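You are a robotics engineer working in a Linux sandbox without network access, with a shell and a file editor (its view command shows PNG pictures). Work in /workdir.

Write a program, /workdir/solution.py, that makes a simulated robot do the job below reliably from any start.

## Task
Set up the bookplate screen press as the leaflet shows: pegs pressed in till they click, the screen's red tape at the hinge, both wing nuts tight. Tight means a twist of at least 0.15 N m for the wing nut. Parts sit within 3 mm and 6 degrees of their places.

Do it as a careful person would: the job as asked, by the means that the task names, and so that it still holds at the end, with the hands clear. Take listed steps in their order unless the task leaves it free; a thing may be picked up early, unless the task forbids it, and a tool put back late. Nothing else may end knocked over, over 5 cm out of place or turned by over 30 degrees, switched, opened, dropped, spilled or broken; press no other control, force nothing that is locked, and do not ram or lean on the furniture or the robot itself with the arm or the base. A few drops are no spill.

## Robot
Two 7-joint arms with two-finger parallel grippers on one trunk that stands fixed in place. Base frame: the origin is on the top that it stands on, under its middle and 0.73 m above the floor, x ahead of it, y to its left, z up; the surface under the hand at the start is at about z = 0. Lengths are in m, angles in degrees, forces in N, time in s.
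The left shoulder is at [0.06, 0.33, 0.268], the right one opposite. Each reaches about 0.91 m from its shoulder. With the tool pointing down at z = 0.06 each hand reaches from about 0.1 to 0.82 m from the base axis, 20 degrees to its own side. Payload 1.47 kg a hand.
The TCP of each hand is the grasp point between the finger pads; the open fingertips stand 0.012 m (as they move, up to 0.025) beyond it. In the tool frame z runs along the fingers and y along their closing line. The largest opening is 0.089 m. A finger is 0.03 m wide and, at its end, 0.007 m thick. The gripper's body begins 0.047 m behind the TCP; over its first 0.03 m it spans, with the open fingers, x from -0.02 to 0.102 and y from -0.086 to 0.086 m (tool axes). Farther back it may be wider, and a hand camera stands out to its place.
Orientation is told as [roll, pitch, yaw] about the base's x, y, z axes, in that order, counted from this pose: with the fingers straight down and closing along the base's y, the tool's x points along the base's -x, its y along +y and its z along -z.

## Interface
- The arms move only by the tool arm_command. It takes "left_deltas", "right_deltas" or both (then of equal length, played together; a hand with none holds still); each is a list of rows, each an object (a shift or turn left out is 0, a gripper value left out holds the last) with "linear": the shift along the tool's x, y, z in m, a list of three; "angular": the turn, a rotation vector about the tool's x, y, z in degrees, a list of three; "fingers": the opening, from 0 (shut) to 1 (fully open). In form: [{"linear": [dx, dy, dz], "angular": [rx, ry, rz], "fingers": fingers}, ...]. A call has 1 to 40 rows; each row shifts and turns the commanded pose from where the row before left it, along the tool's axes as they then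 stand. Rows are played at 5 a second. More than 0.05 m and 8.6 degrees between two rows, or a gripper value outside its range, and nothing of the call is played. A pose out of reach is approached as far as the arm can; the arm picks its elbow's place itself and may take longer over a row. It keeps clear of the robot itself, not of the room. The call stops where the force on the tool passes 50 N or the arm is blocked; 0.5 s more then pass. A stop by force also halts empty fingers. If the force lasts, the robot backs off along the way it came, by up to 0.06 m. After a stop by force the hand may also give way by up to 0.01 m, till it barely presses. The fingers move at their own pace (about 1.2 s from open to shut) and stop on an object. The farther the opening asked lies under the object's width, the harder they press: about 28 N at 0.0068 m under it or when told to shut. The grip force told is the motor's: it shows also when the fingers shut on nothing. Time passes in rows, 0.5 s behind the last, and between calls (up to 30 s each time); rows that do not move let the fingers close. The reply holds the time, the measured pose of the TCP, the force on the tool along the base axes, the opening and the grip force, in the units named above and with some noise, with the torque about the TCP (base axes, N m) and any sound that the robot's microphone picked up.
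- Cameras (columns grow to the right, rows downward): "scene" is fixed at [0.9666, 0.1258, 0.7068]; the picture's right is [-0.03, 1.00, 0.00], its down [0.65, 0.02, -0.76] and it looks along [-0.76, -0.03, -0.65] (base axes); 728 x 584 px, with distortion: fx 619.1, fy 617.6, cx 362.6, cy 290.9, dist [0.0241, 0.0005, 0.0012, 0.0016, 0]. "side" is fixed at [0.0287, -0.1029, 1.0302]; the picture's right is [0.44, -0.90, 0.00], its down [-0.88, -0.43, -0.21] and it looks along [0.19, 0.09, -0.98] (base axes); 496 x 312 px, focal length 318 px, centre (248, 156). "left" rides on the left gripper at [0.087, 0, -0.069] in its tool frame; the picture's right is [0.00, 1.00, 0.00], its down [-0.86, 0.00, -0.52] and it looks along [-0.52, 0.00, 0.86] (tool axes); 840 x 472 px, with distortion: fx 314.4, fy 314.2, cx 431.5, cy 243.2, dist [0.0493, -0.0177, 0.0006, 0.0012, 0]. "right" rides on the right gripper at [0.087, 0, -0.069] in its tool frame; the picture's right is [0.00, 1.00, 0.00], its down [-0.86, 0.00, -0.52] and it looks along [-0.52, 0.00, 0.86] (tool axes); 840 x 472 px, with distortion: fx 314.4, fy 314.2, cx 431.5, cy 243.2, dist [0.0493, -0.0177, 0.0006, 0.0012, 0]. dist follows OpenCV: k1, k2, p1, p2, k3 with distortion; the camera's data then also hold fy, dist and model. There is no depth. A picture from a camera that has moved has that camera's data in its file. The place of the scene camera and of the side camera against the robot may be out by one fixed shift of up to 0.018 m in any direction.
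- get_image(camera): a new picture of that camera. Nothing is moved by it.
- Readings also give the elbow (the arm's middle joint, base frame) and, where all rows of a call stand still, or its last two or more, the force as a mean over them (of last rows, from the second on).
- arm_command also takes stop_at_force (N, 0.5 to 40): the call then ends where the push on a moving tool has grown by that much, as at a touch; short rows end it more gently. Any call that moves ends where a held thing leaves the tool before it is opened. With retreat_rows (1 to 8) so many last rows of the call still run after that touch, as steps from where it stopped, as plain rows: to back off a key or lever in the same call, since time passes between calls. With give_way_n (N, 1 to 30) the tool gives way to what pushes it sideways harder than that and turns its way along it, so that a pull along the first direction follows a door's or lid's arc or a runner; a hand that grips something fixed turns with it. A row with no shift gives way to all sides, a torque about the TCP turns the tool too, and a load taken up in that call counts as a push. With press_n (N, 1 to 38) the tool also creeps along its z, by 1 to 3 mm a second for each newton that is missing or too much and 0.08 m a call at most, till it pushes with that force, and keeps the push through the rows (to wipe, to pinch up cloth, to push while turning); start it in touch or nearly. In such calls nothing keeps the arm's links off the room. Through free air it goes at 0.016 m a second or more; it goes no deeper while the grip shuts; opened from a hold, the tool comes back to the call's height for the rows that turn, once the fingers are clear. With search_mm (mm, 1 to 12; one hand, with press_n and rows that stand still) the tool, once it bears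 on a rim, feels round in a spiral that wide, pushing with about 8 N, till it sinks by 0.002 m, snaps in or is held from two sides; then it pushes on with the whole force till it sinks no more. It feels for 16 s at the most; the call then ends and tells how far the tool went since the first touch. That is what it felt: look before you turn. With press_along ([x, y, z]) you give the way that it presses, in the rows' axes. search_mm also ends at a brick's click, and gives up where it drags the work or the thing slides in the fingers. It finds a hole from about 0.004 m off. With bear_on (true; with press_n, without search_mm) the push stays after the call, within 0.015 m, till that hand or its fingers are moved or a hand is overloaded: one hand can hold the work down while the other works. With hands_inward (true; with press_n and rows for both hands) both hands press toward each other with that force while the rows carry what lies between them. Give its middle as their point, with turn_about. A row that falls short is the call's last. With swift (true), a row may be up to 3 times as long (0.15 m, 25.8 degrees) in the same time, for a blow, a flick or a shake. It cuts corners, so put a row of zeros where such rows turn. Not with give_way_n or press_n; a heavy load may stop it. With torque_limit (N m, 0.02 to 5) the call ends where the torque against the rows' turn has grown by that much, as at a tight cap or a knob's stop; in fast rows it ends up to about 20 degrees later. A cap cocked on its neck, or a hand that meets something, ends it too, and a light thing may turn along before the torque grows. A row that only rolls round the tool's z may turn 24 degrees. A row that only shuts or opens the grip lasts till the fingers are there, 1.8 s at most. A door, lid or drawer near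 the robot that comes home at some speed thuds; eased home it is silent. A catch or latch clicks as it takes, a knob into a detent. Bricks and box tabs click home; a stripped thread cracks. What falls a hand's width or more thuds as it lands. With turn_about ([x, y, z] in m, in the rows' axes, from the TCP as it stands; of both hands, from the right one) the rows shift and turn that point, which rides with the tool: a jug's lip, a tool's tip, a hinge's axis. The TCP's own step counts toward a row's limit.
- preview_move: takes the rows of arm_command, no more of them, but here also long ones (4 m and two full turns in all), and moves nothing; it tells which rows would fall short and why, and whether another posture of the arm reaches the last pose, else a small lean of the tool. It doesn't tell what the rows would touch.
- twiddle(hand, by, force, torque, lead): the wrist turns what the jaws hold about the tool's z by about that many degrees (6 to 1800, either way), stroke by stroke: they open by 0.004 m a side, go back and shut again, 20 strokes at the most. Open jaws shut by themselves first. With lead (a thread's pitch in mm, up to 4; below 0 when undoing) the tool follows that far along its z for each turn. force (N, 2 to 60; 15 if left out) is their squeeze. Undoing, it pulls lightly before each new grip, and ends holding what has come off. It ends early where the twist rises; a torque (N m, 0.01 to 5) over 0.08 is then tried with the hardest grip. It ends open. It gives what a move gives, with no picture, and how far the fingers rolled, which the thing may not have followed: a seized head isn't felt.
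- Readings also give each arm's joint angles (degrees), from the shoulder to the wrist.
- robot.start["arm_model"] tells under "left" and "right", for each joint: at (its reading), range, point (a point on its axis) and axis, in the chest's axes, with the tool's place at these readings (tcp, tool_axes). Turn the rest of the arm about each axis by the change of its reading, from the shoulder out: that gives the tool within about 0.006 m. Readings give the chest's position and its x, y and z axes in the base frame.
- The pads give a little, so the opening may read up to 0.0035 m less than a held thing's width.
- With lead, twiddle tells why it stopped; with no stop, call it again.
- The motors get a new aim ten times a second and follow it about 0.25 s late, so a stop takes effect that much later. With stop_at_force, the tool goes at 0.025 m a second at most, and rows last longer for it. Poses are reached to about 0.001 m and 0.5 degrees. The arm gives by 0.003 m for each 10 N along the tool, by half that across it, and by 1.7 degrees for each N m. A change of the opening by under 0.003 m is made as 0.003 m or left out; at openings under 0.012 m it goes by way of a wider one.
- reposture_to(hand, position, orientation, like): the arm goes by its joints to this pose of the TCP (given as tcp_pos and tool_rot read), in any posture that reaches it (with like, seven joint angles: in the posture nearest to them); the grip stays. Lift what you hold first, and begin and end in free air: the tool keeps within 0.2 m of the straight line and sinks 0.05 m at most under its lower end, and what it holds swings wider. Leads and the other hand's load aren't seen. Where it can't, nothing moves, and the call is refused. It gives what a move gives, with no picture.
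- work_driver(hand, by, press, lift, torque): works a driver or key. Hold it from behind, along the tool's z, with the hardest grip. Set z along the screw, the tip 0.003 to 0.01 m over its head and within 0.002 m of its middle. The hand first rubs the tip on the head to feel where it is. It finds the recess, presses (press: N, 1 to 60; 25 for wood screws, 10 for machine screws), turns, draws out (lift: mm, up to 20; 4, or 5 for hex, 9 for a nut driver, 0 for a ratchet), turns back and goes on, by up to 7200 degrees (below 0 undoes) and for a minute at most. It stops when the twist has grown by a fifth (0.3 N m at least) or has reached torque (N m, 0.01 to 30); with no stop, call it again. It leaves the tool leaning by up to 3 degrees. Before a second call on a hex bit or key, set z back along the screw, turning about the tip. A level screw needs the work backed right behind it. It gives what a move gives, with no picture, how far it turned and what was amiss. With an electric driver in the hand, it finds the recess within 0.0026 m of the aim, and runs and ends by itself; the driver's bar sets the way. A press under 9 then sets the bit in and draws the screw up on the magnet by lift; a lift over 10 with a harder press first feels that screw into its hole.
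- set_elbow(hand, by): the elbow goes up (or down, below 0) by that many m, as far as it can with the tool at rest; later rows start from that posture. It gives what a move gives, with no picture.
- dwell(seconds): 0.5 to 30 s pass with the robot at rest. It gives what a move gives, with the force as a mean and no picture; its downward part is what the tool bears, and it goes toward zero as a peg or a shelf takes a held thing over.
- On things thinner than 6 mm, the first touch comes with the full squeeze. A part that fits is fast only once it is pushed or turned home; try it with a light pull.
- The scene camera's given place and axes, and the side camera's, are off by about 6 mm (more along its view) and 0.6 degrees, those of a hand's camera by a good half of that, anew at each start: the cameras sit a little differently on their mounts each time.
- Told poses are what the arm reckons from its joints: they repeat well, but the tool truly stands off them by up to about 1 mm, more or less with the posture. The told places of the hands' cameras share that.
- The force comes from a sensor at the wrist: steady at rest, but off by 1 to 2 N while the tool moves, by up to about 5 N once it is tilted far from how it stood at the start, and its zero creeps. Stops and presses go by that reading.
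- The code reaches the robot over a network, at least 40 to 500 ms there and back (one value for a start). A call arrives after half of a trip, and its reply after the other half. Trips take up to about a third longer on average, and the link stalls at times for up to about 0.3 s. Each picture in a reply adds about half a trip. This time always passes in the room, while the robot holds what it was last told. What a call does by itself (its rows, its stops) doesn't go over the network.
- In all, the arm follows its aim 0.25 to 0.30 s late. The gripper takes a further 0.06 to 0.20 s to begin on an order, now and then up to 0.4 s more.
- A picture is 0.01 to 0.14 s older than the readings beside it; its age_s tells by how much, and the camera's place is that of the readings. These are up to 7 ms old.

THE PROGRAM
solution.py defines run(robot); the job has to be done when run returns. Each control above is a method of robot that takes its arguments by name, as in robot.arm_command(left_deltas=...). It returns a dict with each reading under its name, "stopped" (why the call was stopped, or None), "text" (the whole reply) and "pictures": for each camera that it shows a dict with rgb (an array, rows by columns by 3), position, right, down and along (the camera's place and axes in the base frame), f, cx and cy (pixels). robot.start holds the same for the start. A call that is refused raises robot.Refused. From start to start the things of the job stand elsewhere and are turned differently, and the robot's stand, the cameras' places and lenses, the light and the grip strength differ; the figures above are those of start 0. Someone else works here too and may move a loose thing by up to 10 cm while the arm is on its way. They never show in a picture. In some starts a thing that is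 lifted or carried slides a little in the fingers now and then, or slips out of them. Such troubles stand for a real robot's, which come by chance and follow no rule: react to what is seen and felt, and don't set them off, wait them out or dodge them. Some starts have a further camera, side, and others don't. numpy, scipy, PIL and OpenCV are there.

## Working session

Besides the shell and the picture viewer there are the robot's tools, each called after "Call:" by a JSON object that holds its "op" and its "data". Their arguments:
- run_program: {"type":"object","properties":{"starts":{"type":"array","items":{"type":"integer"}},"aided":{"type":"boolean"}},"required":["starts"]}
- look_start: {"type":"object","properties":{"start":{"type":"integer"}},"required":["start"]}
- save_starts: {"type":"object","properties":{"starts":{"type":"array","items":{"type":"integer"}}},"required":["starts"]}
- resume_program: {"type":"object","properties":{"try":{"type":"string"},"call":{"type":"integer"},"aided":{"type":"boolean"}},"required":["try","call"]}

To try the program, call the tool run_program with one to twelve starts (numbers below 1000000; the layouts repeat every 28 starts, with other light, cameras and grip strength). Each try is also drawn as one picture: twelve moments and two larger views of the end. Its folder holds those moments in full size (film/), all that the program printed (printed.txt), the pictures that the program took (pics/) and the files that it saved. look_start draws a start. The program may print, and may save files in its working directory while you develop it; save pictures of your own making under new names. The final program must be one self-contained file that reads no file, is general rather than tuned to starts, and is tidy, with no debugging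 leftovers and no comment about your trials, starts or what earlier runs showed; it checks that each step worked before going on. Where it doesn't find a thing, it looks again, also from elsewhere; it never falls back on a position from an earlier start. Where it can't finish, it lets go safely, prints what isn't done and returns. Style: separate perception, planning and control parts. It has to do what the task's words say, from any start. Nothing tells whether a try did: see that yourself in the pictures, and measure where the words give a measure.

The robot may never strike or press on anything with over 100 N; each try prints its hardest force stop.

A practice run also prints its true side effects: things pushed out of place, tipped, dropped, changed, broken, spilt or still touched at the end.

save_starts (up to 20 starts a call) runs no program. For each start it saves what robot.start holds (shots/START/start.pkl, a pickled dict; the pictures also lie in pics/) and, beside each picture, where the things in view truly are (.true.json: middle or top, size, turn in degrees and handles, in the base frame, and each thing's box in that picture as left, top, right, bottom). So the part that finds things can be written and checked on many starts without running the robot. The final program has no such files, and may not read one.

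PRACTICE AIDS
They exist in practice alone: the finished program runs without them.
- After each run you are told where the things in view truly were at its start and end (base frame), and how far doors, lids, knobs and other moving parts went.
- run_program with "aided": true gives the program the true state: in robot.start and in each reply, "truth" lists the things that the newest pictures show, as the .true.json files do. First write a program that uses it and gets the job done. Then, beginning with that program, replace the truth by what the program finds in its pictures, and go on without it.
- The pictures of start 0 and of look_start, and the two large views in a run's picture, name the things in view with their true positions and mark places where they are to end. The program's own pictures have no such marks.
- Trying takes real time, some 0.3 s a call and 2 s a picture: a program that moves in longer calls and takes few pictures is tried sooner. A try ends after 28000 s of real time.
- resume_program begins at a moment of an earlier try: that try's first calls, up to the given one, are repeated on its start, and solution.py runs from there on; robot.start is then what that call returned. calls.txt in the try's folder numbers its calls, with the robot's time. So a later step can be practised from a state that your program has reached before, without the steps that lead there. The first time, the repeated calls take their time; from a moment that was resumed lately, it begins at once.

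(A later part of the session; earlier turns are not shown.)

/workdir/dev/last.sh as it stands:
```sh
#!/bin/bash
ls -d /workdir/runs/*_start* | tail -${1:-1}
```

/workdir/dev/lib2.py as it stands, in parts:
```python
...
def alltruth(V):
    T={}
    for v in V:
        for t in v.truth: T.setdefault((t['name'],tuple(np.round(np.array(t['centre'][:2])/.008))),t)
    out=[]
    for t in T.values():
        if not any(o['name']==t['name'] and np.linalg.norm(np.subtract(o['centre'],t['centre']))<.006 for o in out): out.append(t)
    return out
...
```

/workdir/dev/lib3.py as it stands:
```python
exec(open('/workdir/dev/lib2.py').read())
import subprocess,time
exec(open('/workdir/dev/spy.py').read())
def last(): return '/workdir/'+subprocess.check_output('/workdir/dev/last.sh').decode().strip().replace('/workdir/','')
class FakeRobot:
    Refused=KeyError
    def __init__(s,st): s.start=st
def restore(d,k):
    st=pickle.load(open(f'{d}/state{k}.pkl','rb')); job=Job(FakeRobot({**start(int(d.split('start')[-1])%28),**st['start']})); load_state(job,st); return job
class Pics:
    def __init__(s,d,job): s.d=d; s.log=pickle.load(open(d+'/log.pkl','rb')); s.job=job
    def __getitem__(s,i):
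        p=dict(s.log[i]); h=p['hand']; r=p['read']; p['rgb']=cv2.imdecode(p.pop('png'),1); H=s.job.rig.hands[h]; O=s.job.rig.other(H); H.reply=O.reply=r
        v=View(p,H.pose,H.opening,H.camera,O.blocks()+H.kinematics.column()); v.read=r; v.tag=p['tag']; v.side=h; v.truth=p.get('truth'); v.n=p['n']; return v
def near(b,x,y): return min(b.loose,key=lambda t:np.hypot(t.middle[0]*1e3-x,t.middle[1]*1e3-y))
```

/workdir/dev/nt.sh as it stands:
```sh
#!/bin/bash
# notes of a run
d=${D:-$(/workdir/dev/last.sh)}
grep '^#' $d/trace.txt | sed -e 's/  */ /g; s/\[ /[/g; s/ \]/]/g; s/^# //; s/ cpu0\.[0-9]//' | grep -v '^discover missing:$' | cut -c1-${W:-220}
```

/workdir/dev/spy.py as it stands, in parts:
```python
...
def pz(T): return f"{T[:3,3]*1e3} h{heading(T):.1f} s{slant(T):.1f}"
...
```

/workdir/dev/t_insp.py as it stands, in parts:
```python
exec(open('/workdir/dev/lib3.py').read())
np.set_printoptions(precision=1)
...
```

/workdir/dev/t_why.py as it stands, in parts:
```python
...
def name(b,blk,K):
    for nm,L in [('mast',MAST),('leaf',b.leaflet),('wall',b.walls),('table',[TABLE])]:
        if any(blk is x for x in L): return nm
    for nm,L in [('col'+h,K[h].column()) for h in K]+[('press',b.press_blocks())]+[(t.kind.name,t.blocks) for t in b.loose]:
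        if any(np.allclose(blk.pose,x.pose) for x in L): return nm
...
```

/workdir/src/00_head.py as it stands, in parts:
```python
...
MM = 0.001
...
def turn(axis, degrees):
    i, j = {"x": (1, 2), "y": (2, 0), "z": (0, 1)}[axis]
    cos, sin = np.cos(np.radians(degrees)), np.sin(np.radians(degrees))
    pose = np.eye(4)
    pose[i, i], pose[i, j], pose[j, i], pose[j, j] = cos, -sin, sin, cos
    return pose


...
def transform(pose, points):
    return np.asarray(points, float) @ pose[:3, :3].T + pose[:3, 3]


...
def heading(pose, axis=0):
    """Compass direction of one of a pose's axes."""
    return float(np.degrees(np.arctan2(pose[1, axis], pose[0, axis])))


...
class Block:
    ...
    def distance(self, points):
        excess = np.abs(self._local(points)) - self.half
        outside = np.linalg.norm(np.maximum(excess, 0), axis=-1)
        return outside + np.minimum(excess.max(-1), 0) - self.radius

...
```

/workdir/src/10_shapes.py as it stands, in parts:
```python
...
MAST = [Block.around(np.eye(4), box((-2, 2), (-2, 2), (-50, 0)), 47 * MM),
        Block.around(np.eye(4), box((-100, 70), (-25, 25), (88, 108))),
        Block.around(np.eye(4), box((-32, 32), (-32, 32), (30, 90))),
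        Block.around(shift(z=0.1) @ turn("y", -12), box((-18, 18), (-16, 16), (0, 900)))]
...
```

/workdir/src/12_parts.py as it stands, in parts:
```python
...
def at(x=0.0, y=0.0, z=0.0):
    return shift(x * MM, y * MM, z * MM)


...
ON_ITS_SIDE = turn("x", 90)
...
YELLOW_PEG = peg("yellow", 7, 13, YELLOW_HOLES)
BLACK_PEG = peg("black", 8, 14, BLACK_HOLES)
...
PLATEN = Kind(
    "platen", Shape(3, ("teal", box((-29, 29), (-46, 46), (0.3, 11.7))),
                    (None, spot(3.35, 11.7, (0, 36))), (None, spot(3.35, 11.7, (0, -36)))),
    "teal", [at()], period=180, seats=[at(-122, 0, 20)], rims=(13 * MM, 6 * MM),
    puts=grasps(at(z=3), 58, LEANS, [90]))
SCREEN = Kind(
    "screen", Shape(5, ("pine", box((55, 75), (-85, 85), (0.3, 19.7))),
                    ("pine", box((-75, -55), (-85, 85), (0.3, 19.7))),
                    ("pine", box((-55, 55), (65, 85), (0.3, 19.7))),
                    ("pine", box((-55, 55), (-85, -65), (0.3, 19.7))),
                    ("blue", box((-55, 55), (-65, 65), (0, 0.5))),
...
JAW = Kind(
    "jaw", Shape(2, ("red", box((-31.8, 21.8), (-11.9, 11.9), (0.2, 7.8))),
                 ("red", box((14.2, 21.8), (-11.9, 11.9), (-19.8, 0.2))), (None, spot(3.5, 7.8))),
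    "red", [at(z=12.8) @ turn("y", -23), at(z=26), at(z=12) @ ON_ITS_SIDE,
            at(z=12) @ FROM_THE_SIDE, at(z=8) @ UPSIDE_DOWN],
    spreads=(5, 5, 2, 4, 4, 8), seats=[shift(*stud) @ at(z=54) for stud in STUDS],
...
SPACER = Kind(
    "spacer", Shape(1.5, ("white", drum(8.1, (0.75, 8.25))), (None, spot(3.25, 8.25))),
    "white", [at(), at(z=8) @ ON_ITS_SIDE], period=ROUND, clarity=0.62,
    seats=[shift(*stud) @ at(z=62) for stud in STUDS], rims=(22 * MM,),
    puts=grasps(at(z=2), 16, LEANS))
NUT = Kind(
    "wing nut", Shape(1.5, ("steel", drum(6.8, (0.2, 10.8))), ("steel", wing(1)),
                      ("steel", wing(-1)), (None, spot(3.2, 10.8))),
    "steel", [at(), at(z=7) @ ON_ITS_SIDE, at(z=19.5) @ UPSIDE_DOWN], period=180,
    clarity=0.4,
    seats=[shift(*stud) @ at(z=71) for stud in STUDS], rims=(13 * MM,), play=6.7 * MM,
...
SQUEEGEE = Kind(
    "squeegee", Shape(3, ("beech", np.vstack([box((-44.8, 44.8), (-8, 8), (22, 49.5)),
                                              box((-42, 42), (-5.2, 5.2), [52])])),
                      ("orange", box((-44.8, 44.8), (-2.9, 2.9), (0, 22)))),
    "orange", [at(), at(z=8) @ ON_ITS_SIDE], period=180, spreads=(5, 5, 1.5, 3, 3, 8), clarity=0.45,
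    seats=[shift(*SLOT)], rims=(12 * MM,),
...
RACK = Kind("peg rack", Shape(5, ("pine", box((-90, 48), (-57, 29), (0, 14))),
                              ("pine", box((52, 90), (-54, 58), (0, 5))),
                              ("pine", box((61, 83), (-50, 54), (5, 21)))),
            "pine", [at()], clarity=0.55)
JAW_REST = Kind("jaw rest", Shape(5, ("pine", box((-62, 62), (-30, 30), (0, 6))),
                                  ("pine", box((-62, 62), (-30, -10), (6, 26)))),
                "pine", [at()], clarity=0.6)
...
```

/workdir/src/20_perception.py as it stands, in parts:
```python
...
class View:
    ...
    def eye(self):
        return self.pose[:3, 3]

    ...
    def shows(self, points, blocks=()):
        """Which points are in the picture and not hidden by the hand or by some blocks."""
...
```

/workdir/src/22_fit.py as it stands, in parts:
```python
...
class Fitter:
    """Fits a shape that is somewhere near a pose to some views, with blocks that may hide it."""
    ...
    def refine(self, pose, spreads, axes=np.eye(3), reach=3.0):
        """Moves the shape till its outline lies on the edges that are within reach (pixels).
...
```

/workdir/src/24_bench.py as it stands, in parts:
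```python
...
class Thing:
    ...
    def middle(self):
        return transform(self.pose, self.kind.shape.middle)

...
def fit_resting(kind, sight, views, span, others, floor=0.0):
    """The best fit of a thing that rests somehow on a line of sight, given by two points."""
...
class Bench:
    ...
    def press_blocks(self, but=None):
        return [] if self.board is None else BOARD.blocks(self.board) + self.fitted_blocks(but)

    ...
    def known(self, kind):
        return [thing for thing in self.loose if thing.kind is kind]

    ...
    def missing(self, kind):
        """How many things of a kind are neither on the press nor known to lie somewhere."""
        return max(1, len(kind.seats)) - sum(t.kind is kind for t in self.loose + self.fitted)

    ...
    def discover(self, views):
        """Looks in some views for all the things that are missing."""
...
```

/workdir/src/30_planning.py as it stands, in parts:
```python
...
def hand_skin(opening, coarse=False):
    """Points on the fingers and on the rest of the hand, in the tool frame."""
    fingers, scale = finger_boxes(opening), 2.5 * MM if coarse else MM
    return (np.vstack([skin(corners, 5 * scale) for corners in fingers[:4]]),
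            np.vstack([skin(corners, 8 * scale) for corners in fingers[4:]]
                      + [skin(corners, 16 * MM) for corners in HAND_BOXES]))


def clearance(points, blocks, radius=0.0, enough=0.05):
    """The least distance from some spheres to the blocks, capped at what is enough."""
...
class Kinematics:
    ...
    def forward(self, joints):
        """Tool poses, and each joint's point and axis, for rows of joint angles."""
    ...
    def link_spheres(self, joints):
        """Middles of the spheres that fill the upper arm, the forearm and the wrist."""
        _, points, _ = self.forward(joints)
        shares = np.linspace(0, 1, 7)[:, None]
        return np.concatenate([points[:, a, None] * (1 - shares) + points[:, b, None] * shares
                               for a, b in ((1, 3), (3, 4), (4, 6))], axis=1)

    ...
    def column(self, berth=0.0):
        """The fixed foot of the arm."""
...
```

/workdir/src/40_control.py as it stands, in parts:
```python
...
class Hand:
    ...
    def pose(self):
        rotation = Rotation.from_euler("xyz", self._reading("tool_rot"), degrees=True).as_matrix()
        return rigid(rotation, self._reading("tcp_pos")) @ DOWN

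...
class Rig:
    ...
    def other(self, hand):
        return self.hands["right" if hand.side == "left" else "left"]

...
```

View /tmp/a.png

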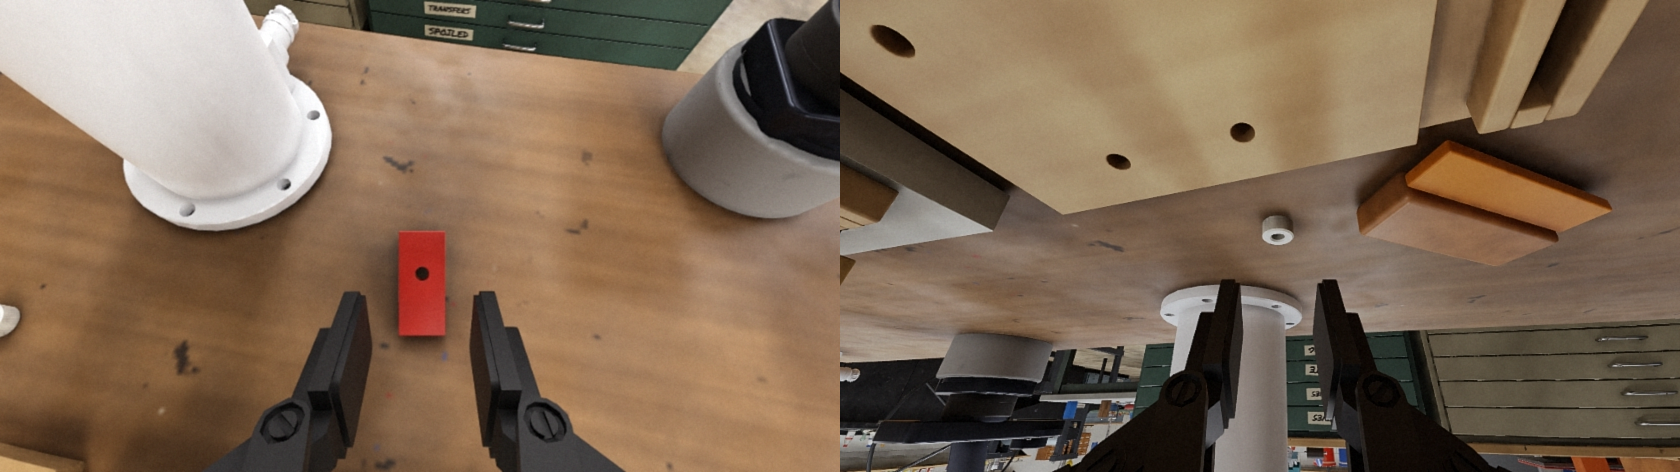

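```bash
cd /workdir; export OMP_NUM_THREADS=1; cat > /tmp/a.py <<'E'
exec(open('/workdir/dev/lib3.py').read())
job=restore('/workdir/runs/025_start29',3)
def rep(side,q,w,oq=None):
    H=job.rig.hands[side]; K=H.kinematics; T=K.forward(q)[0][0]; S=K.link_spheres(q)[0]; f,b=hand_skin(w)
    print(side,pz(T))
    for nm,bl in [('col%d'%i,[x]) for i,x in enumerate(K.column())]+[('mast%d'%i,[x]) for i,x in enumerate(MAST)]+[('ocol',job.rig.other(H).kinematics.column())]+[('opark',job.rig.other(H).parked_blocks)]:
        d=np.min([x.distance(S) for x in bl],0)-.055
        print('  ',nm,'fing %.0f body %.0f links fore %.0f wrist %.0f upper %.0f'%(1e3*clearance(transform(T,f),bl,enough=1),1e3*clearance(transform(T,b),bl,enough=1),1e3*d[7:14].min(),1e3*d[14:].min(),1e3*d[:7].min()))
rep('left',[-34,-9,21,165,-14,66,-12],.053)
rep('left',[-38,-6,16,164,-12,65,-8],.065)
rep('right',[57,-21,36,152,-54,46,-8],.022)
rep('right',[43,14,42,120,-18,71,-17],.022)
rep('right',[76,10,8,117,-10,73,-24],.022)
E
python3 /tmp/a.py | awk '!/fing/ || ($3<70||$5<70||$8<70||$10<70)'; grep -E '^(56[0-6]) ' runs/025_start58/trace.txt | cut -c1-210;  grep -E '^(27[0-7]) ' runs/025_start87/trace.txt | cut -c1-210; cat dev/t_find.py; ls runs | tr '\n' ' '
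```

```text
left [154.  413.   54.2] h-8.1 s44.6
   col0 fing 35 body 50 links fore 139 wrist 106 upper -5
   col1 fing 107 body 75 links fore 53 wrist 89 upper -123
   col2 fing 47 body 81 links fore 263 wrist 164 upper 185
left [146.4 415.1  46.4] h5.6 s44.3
   col0 fing 30 body 53 links fore 140 wrist 109 upper -5
   col1 fing 113 body 85 links fore 58 wrist 94 upper -123
   col2 fing 42 body 80 links fore 261 wrist 161 upper 185
right [172.5  42.4 189.7] h129.5 s49.5
   mast3 fing 138 body 31 links fore 33 wrist 22 upper 268
right [142.6  66.4 124.7] h112.3 s21.5
   mast1 fing 58 body 58 links fore 229 wrist 136 upper 289
   opark fing 145 body 18 links fore 53 wrist 43 upper 292
right [137.8  76.  147.7] h113.1 s21.2
   mast1 fing 64 body 81 links fore 250 wrist 158 upper 289
   ocol fing 184 body 60 links fore 152 wrist 89 upper 494
   opark fing 128 body 4 links fore 36 wrist 33 upper 279
560 893.9 set_e l 0 {} p[200.6 519.2 259.2] r[0.1, 0.2, 100.1] F[0.2, 0.3, -0.2] M[-0.03, 0.0, 0.0] w37.9/0.0 q[ -48  -50   -4  151   -3   79 -130] {}
561 901.3 arm_c r 15 {} p[ 355.5 -381.5  130.5] r[0.4, 0.0, -92.2] F[0.4, 1.0, -0.2] M[-0.16, 0.07, 0.0] w22.8/0.1 q[-10 -26   0 159   0  46 -98] {}
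562 904.5 arm_c r 12 {} p[ 296.7 -145.3  130. ] r[0.3, 0.1, -83.8] F[0.5, 0.6, -0.4] M[-0.1, 0.08, -0.02] w22.8/0.1 q[ 13 -28  26 158  16  48 -70] {}
563 905.9 set_e r 0 {} p[ 297.  -145.8  130.1] r[0.2, 0.2, -83.8] F[0.5, 0.4, -0.6] M[-0.09, 0.07, -0.01] w22.8/0.1 q[ 28 -26  10 159   6  47 -63] {}
564 909.3 arm_c r 14 {} p[145.   66.1 122. ] r[-2.0, -21.4, -67.3] F[0.4, 0.5, -0.5] M[-0.11, 0.06, -0.04] w22.8/0.0 q[ 43  14  42 120 -18  71 -17] {'right hand out of reach, approached as far as the arm can': 
565 912.0 arm_c r 9 {'stop_at_force': 8.0} p[142.3  74.8 145.6] r[-1.9, -21.2, -67.3] F[0.4, 0.4, -0.8] M[-0.11, 0.05, -0.05] w22.8/0.1 q[ 76  10   8 117 -10  73 -24] {'right hand out of reach, approached as fa
566 913.5 arm_c r 2 {} p[151.9  65.9  86.5] r[-2.1, -8.6, -66.3] F[-0.1, 0.5, -0.2] M[-0.11, -0.01, -0.02] w22.8/0.0 q[ 71   7   7 133  -5  49 -31] {}
270 PIC l #27
271 399.9 arm_c r 11 {} p[ 267.  -363.1  129.4] r[-0.2, -0.1, -102.1] F[0.2, -0.9, 0.0] M[0.15, 0.03, 0.0] w22.3/0.2 q[-21 -53  14 173  12  60 -96] {}
272 401.9 arm_c r 7 {} p[ 222.7 -196.7  130. ] r[0.1, 0.0, -103.9] F[0.3, -1.0, -0.2] M[0.17, 0.04, 0.01] w22.3/0.1 q[  6 -61  37 172  35  68 -65] {}
273 403.2 set_e r 0 {} p[ 222.6 -196.7  130.1] r[-0.1, 0.1, -103.9] F[0.1, -0.8, 0.0] M[0.14, 0.02, 0.0] w22.3/0.1 q[ 26 -53  16 173  15  60 -48] {}
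274 407.0 arm_c r 16 {} p[187.2 -28.5 173.7] r[34.1, -15.3, -66.4] F[-0.1, -1.4, -0.3] M[0.21, -0.04, 0.14] w22.3/0.2 q[ 33 -46  57 160   1  42 -38] {}
275 408.4 set_e r 0 {} p[187.1 -28.6 173.7] r[34.1, -15.2, -66.4] F[0.2, -1.3, -0.6] M[0.18, -0.03, 0.12] w22.3/0.0 q[ 62 -30  25 159 -33  49 -11] {}
276 410.1 arm_c r 5 {} p[177.5  42.1 189.7] r[44.2, -24.4, -51.4] F[0.3, -0.6, -0.1] M[0.09, 0.02, 0.08] w22.3/0.0 q[ 57 -21  36 152 -54  46  -8] {'right hand out of reach, approached as far as the arm can': "t
277 410.9 arm_c r 9 {'stop_at_force': 8.0} p[177.7  41.8 189.7] r[44.3, -24.3, -51.5] F[0.2, -0.8, 0.0] M[0.1, 0.02, 0.09] w22.3/0.0 q[ 57 -21  35 152 -54  46  -8] {'right hand out of reach, approached as far a
exec(open('/workdir/dev/lib2.py').read())
import time
KN={'yellow':YELLOW_PEG,'black':BLACK_PEG,'platen':PLATEN,'screen':SCREEN,'clamp':JAW,'spacer':SPACER,'wing':NUT,'squeegee':SQUEEGEE,'rack':RACK,'jaw rest':JAW_REST}
for d in [d for d in DATA if (d,'right') in CAL and (len(sys.argv)<2 or d[-2:] in sys.argv[1:])]:
    A=cviews(d); V=[v for v in A if v.tag=='survey']; T=alltruth(A); B=CAL[(d,'left')][2]; t0=time.time()
    lf=locate_leaflet(V,B); t=[t for t in T if t['name']=='leaflet']
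    print(d[-2:],'leaflet',((lf[:3,3]-t[0]['centre'])*1e3,heading(lf)-t[0]['yaw']-90) if t else '', '%.1fs'%(time.time()-t0))
    b=Bench(B,lf); b.discover(V); out=[]
    for th in b.loose:
        c=[t for t in T if any(k in t['name'] and K is th.kind for k,K in KN.items())]; t=min(c,key=lambda t:np.linalg.norm(th.middle-t['centre'])) if c else None
        e=np.linalg.norm(th.middle-t['centre'])*1e3 if t else 999; tilt=np.degrees(np.arccos(np.clip(th.pose[2,2],-1,1)))
        out.append('%s %.2f'%(th.kind.name,th.score)+(' ERR %.0f tilt %.0f/%s %s'%(e,tilt,t and t['tilt'],th.middle*1e3) if e>4 or abs(tilt-t['tilt'])>8 else ''))
    print('  ',', '.join(out),'MISSING',[(k.name,b.missing(k)) for k in b.SEARCH_ORDER if b.missing(k)],'%.1fs'%(time.time()-t0))
002_start1 004_start0 005_start0 006_start0 007_start0 008_start0 009_start31 009_start32 009_start33 010_start0 011_start0 012_start0 013_start0 014_start0 015_start34 015_start38 015_start41 015_start48 016_start36 016_start39 016_start44 016_start66 016_start69 017_start0 018_start0 019_start0 020_start0 021_start0 022_start0 023_start0 024_start0 025_start116 025_start29 025_start58 025_start87 
```

```bash
cd /workdir; export OMP_NUM_THREADS=1
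cat > /tmp/a.py <<'E'
exec(open('/workdir/dev/lib3.py').read())
d='/workdir/runs/025_start29'; job=restore(d,11); P=Pics(d,job); b=job.bench
others=[x for x in MAST+b.leaflet+b.press_blocks()]
for i in range(66,len(P.log)):
    v=P[i]
    for t in v.truth:
        if 'wing' in t['name']:
            c=np.array(t['centre']); 
            if not v.shows(c[None])[0]: continue
            out=[]
            for r in (-18,-9,0,9,18):
                K=replace(NUT,rests=[at(z=7)@ON_ITS_SIDE@turn('z',r)])
                f=fit_resting(K,(v.eye,c),[v],8*MM,others)
                out.append('%.2f/%4.0f'%(f.score,(heading(f.pose,2)-t['yaw']+90)%180-90))
            print(i,v.side[0],'A' if c[0]<.51 else 'B',t['yaw'],'d%.0f'%(1e3*np.linalg.norm(v.eye-c)),*out,'sh%.1f'%f.share)
E
python3 /tmp/a.py | sort -k3,3 -s
```

```text
66 l A 143.0 d168 0.60/ -81 0.63/ -83 0.78/ -87 1.00/ -90 1.04/  87 sh1.0
67 l A 143.0 d155 0.74/ -74 0.83/ -78 0.90/ -82 0.95/ -86 1.07/  90 sh1.0
68 l A 143.0 d156 0.57/ -85 0.63/ -84 0.74/ -89 0.92/ -90 1.00/  88 sh1.0
69 l A 143.0 d147 0.78/ -79 0.75/ -83 0.77/ -89 0.94/ -87 1.12/ -90 sh1.0
70 l A 143.0 d155 0.72/ -74 0.84/ -78 0.85/ -82 0.92/ -86 1.05/  90 sh1.0
71 l A 108.0 d160 0.60/  73 0.67/  84 0.89/  85 1.08/  87 1.10/  90 sh1.0
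72 l A 108.0 d156 0.69/ -78 0.87/ -79 0.97/ -83 1.05/ -86 1.15/ -90 sh1.0
73 l A 103.0 d156 0.78/ -73 0.83/ -79 0.88/ -83 0.99/ -86 1.11/ -89 sh1.0
74 r A 98.0 d163 0.77/  79 0.73/ -59 0.63/  17 0.73/  87 0.80/ -90 sh1.0
75 l A 98.0 d149 0.67/  82 0.66/  89 0.70/  88 0.84/ -90 1.07/  90 sh1.0
76 l A 97.0 d148 0.67/  83 0.70/ -87 0.82/ -87 0.88/ -89 1.08/ -90 sh1.0
78 l A 97.0 d141 0.50/ -18 0.61/ -89 0.74/ -87 0.89/ -87 0.93/ -89 sh1.0
79 l A 97.0 d155 0.73/ -79 0.89/ -78 0.98/ -81 1.08/ -85 1.13/ -90 sh1.0
80 l A 93.0 d158 0.71/  79 0.82/  76 0.88/  78 1.05/  84 1.11/ -89 sh1.0
81 l A 93.0 d157 0.69/ -73 0.84/ -80 1.00/ -84 1.09/ -88 1.11/  89 sh1.0
82 l A 93.0 d159 0.71/  77 0.80/  78 0.86/  84 1.03/  84 1.12/ -89 sh1.0
66 l B 68.0 d190 0.69/  -6 0.84/  -5 1.03/   0 0.73/  -0 0.66/  14 sh1.0
67 l B 68.0 d173 0.89/  -8 1.02/  -8 1.11/  -0 0.98/   5 0.81/   8 sh1.0
68 l B 68.0 d180 0.64/  26 0.68/  -6 0.84/  -0 0.65/   2 0.66/  12 sh1.0
69 l B 68.0 d157 0.81/  -7 1.00/  -6 1.04/  -0 0.98/   4 0.87/   8 sh1.0
70 l B 68.0 d173 0.90/  -7 1.03/  -6 1.12/  -0 1.01/   6 0.78/   5 sh1.0
71 l B 68.0 d147 0.88/   5 0.95/   3 0.99/   2 0.98/  -2 0.80/  -5 sh1.0
72 l B 68.0 d178 0.79/ -10 0.90/  -2 1.04/   0 0.80/   1 0.67/  13 sh1.0
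73 l B 68.0 d179 0.83/  -7 0.99/  -3 1.06/  -0 0.81/   3 0.70/  12 sh1.0
74 r B 68.0 d164 0.82/ -15 0.85/  -7 1.05/  -0 0.89/   7 0.65/  16 sh1.0
75 l B 68.0 d157 0.85/  -6 1.06/  -6 1.04/  -0 0.98/   3 0.87/   9 sh1.0
76 l B 68.0 d157 0.95/  -9 1.06/  -6 1.06/  -0 1.00/   4 0.88/   8 sh1.0
77 l B 68.0 d163 0.84/   2 0.93/   2 1.09/   0 1.09/   0 1.05/  -1 sh1.0
78 l B -12.0 d158 0.57/  59 0.46/  64 0.50/ -88 0.66/ -85 0.78/ -90 sh1.0
79 l B -12.0 d179 0.45/ -64 0.40/  23 0.43/  10 0.49/  85 0.61/  90 sh1.0
80 l B -12.0 d140 0.67/ -89 0.82/ -87 0.93/ -87 1.00/ -88 0.98/ -88 sh1.0
81 l B -12.0 d180 0.43/ -56 0.40/  87 0.43/  90 0.55/  90 0.61/ -89 sh1.0
82 l B -12.0 d141 0.73/  89 0.78/ -88 0.94/ -88 0.98/ -88 0.96/ -88 sh1.0
```

```bash
cd /workdir; export OMP_NUM_THREADS=1; cat > dev/t_survey.py <<'E'
# replays the survey pictures of runs: t_survey.py DIRS
exec(open('/workdir/dev/lib3.py').read())
KN={'yellow':YELLOW_PEG,'black':BLACK_PEG,'platen':PLATEN,'screen':SCREEN,'clamp':JAW,'spacer':SPACER,'wing':NUT,'squeegee':SQUEEGEE,'rack':RACK,'jaw rest':JAW_REST}
def check(b,T):
    out=[]
    for th in b.loose:
        c=[t for t in T if any(k in t['name'] and K is th.kind for k,K in KN.items())]; t=min(c,key=lambda t:np.linalg.norm(th.middle-t['centre'])) if c else None
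        e=np.linalg.norm(th.middle-t['centre'])*1e3 if t else 999; tilt=np.degrees(np.arccos(np.clip(th.pose[2,2],-1,1)))
        out.append('%s %.2f'%(th.kind.name[:2]+th.kind.name[-1],th.score)+(' ERR%.0f t%.0f/%s %s'%(e,tilt,t and t['tilt'],(th.middle*1e3).round()) if e>5 or abs(tilt-t['tilt'])>8 else ''))
    return ', '.join(out)+' MISSING '+str([(k.name,b.missing(k)) for k in b.SEARCH_ORDER if b.missing(k)])
if __name__=='__main__':
  for d in sys.argv[1:]:
    job=restore(d,0); P=Pics(d,job); b=job.bench; V=[P[i] for i in range(len(P.log)) if P.log[i]['tag'].startswith('finding')]; T=alltruth(V)
    print(d,len(V),'\n was:',check(b,T))
    ov=[v for v in V if abs(v.eye[2]-.35)<.01 and abs(v.eye[0]-.3)<.04]; b.loose=[]; b.seen*=0; t0=time.time(); b.discover(ov)
    print(' now:',len(ov),check(b,T),'%.0fs'%(time.time()-t0))
E
python3 dev/t_survey.py runs/025_start{29,58,87,116}; grep -h -c PIC runs/025_*/trace.txt;  D=runs/025_start116 dev/nt.sh | head -12
```

```text
runs/025_start29 17 
 was: scn 1.22, pln 1.39, jaw 1.22, jaw 1.21, yeg 1.21, yeg 1.18, yeg 0.90, blg 1.16, blg 1.04, pek 1.15, jat 1.28, spr 1.39, spr 1.34, wit 0.99, wit 0.92, sqe 1.19 MISSING []
 now: 7 scn 1.23, pln 1.39, jaw 1.22, jaw 1.21, yeg 1.21, yeg 1.18, yeg 0.90, blg 1.16, blg 1.04, pek 1.15, jat 1.28, spr 1.39, spr 1.34, wit 0.99, wit 0.92, sqe 1.19 MISSING [] 12s
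runs/025_start58 17 
 was: scn 1.22, pln 1.35, jaw 1.20, jaw 1.17, yeg 1.17, yeg 1.14, yeg 0.99, blg 1.06, blg 1.03, pek 1.12, jat 1.37, spr 1.35, spr 1.28, wit 1.01, wit 0.92, sqe 1.07 MISSING []
 now: 7 scn 1.22, pln 1.35, jaw 1.20, jaw 1.17, yeg 1.17, yeg 1.14, yeg 0.99, blg 1.06, blg 1.03, pek 1.12, jat 1.37, spr 1.35, spr 1.28, wit 1.01, wit 0.92, sqe 1.07 MISSING [] 15s
runs/025_start87 17 
 was: scn 1.23, pln 1.37, jaw 1.27, jaw 1.22, yeg 1.12, yeg 1.10, yeg 1.06, blg 0.98, blg 0.92, pek 1.07, jat 1.19, spr 1.33, spr 1.29, wit 1.05, wit 1.04, sqe 1.12 MISSING []
 now: 7 scn 1.23, pln 1.37, jaw 1.27, jaw 1.22, yeg 1.12, yeg 1.10, yeg 1.06, blg 0.98, blg 0.92, pek 1.07, jat 1.19, spr 1.33, spr 1.29, wit 1.05, wit 1.04, sqe 1.12 MISSING [] 12s
runs/025_start116 17 
 was: scn 1.29, pln 1.39, jaw 1.32, jaw 1.27, yeg 1.20, yeg 1.13, yeg 0.95, blg 1.12, blg 1.11, pek 1.25, jat 1.35, spr 1.32, spr 1.27, wit 1.03, wit 0.54 ERR442 t90/90 [  46. -279.    7.], sqe 1.38 MISSING []
 now: 7 scn 1.29, pln 1.39, jaw 1.32, jaw 1.27, yeg 1.20, yeg 1.13, yeg 0.95, blg 1.12, blg 1.11, pek 1.25, jat 1.35, spr 1.32, spr 1.27, wit 1.03, wit 0.54 ERR442 t90/90 [  46. -279.    7.], sqe 1.38 MISSING [] 16s
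82
114
102
101
STEP 0 finding the press and its parts
discover screen[402. 43. 10.]1.29 platen[175. 208. 6.]1.39 jaw[128. -188. 6.]1.32 jaw[281. 246. 4.]1.27 yellow peg[309. -386. 16.]1.20 yellow peg[307. -341. 15.]1.13 yellow peg[431. -463. 7.]0.95 black peg[262. -366. 17.
STATE 0 call 84
STEP 1 yellow peg 1
PICK yellow peg [431.3 -463.1 7.] right cost0.2 slant0 open20
remeasure yellow peg True [-0. 0.1 -0.1][0.1 -1.3 -0.] sc0.95>1.05 TRUE d[-0.7 -0.1 0.] y163.0 t90
HANDOVER
fit_load yellow peg () [-0.2 0.4 -0.5][-0.1 0. 0.] TRUE d[0.4 -0.3 0.4] y-67.0 t50
fit_offered [0.3 -0.5 -0.3][0. -1.2 -0.3] TRUE d[-0. -1.2 -0.] y-67.0 t50
fit_offered [0.6 -0.6 -0.4][0.4 -2.1 0.1] TRUE d[-0.4 -1.1 -0.1] y-67.0 t50
fit_offered [0.8 -0.7 0.2][0.9 -4. 0.1] TRUE d[-0.4 -0.7 0.3] y-67.0 t50
fit_load yellow peg (False,) [0.1 0.1 1.][0. 3.6 -0.] TRUE d[-0.3 -0.2 0.5] y-90.0 t4
```

```bash
cd /workdir; export OMP_NUM_THREADS=1; cat > /tmp/a.py <<'E'
exec(open('/workdir/dev/lib3.py').read())
for d in ['025_start29','025_start58','025_start87','025_start116']:
    d='/workdir/runs/'+d; job=restore(d,0); P=Pics(d,job); b=job.bench; out=[]
    for i in range(len(P.log)):
        v=P[i]
        for t in b.known(RACK)+b.known(JAW_REST):
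            if v.shows(t.middle[None])[0] and np.linalg.norm(v.eye-t.middle)<.4:
                f=Fitter(t.kind.shape,t.pose,[v],MAST+b.leaflet+b.press_blocks()).refine(t.pose,t.kind.spreads,reach=5)
                if f.share>.7 and f.score<.9: out.append('#%d %s e%.2f p%.2f s%.2f el%.0f'%(i,t.kind.name[:3],f.edge,f.paint,f.share,np.degrees(np.arcsin(v.eye[2]/np.linalg.norm(v.eye-t.middle)))))
    print(d[-3:],out)
E
python3 /tmp/a.py
```

```text
t29 ['#46 jaw e0.76 p0.18 s0.71 el19', '#56 jaw e0.61 p0.05 s0.92 el11', '#71 peg e0.76 p0.13 s0.71 el35', '#74 peg e0.71 p0.26 s0.98 el19']
t58 []
t87 ['#4 jaw e0.61 p0.38 s1.00 el47', '#5 jaw e0.69 p0.37 s1.00 el40', '#8 jaw e0.69 p0.41 s1.00 el53', '#15 jaw e0.59 p0.32 s1.00 el34', '#29 peg e0.65 p0.35 s0.82 el19', '#36 jaw e0.65 p0.22 s0.82 el37', '#37 jaw e0.68 p0.26 s0.96 el43', '#54 jaw e0.69 p0.28 s1.00 el42']
116 []
```

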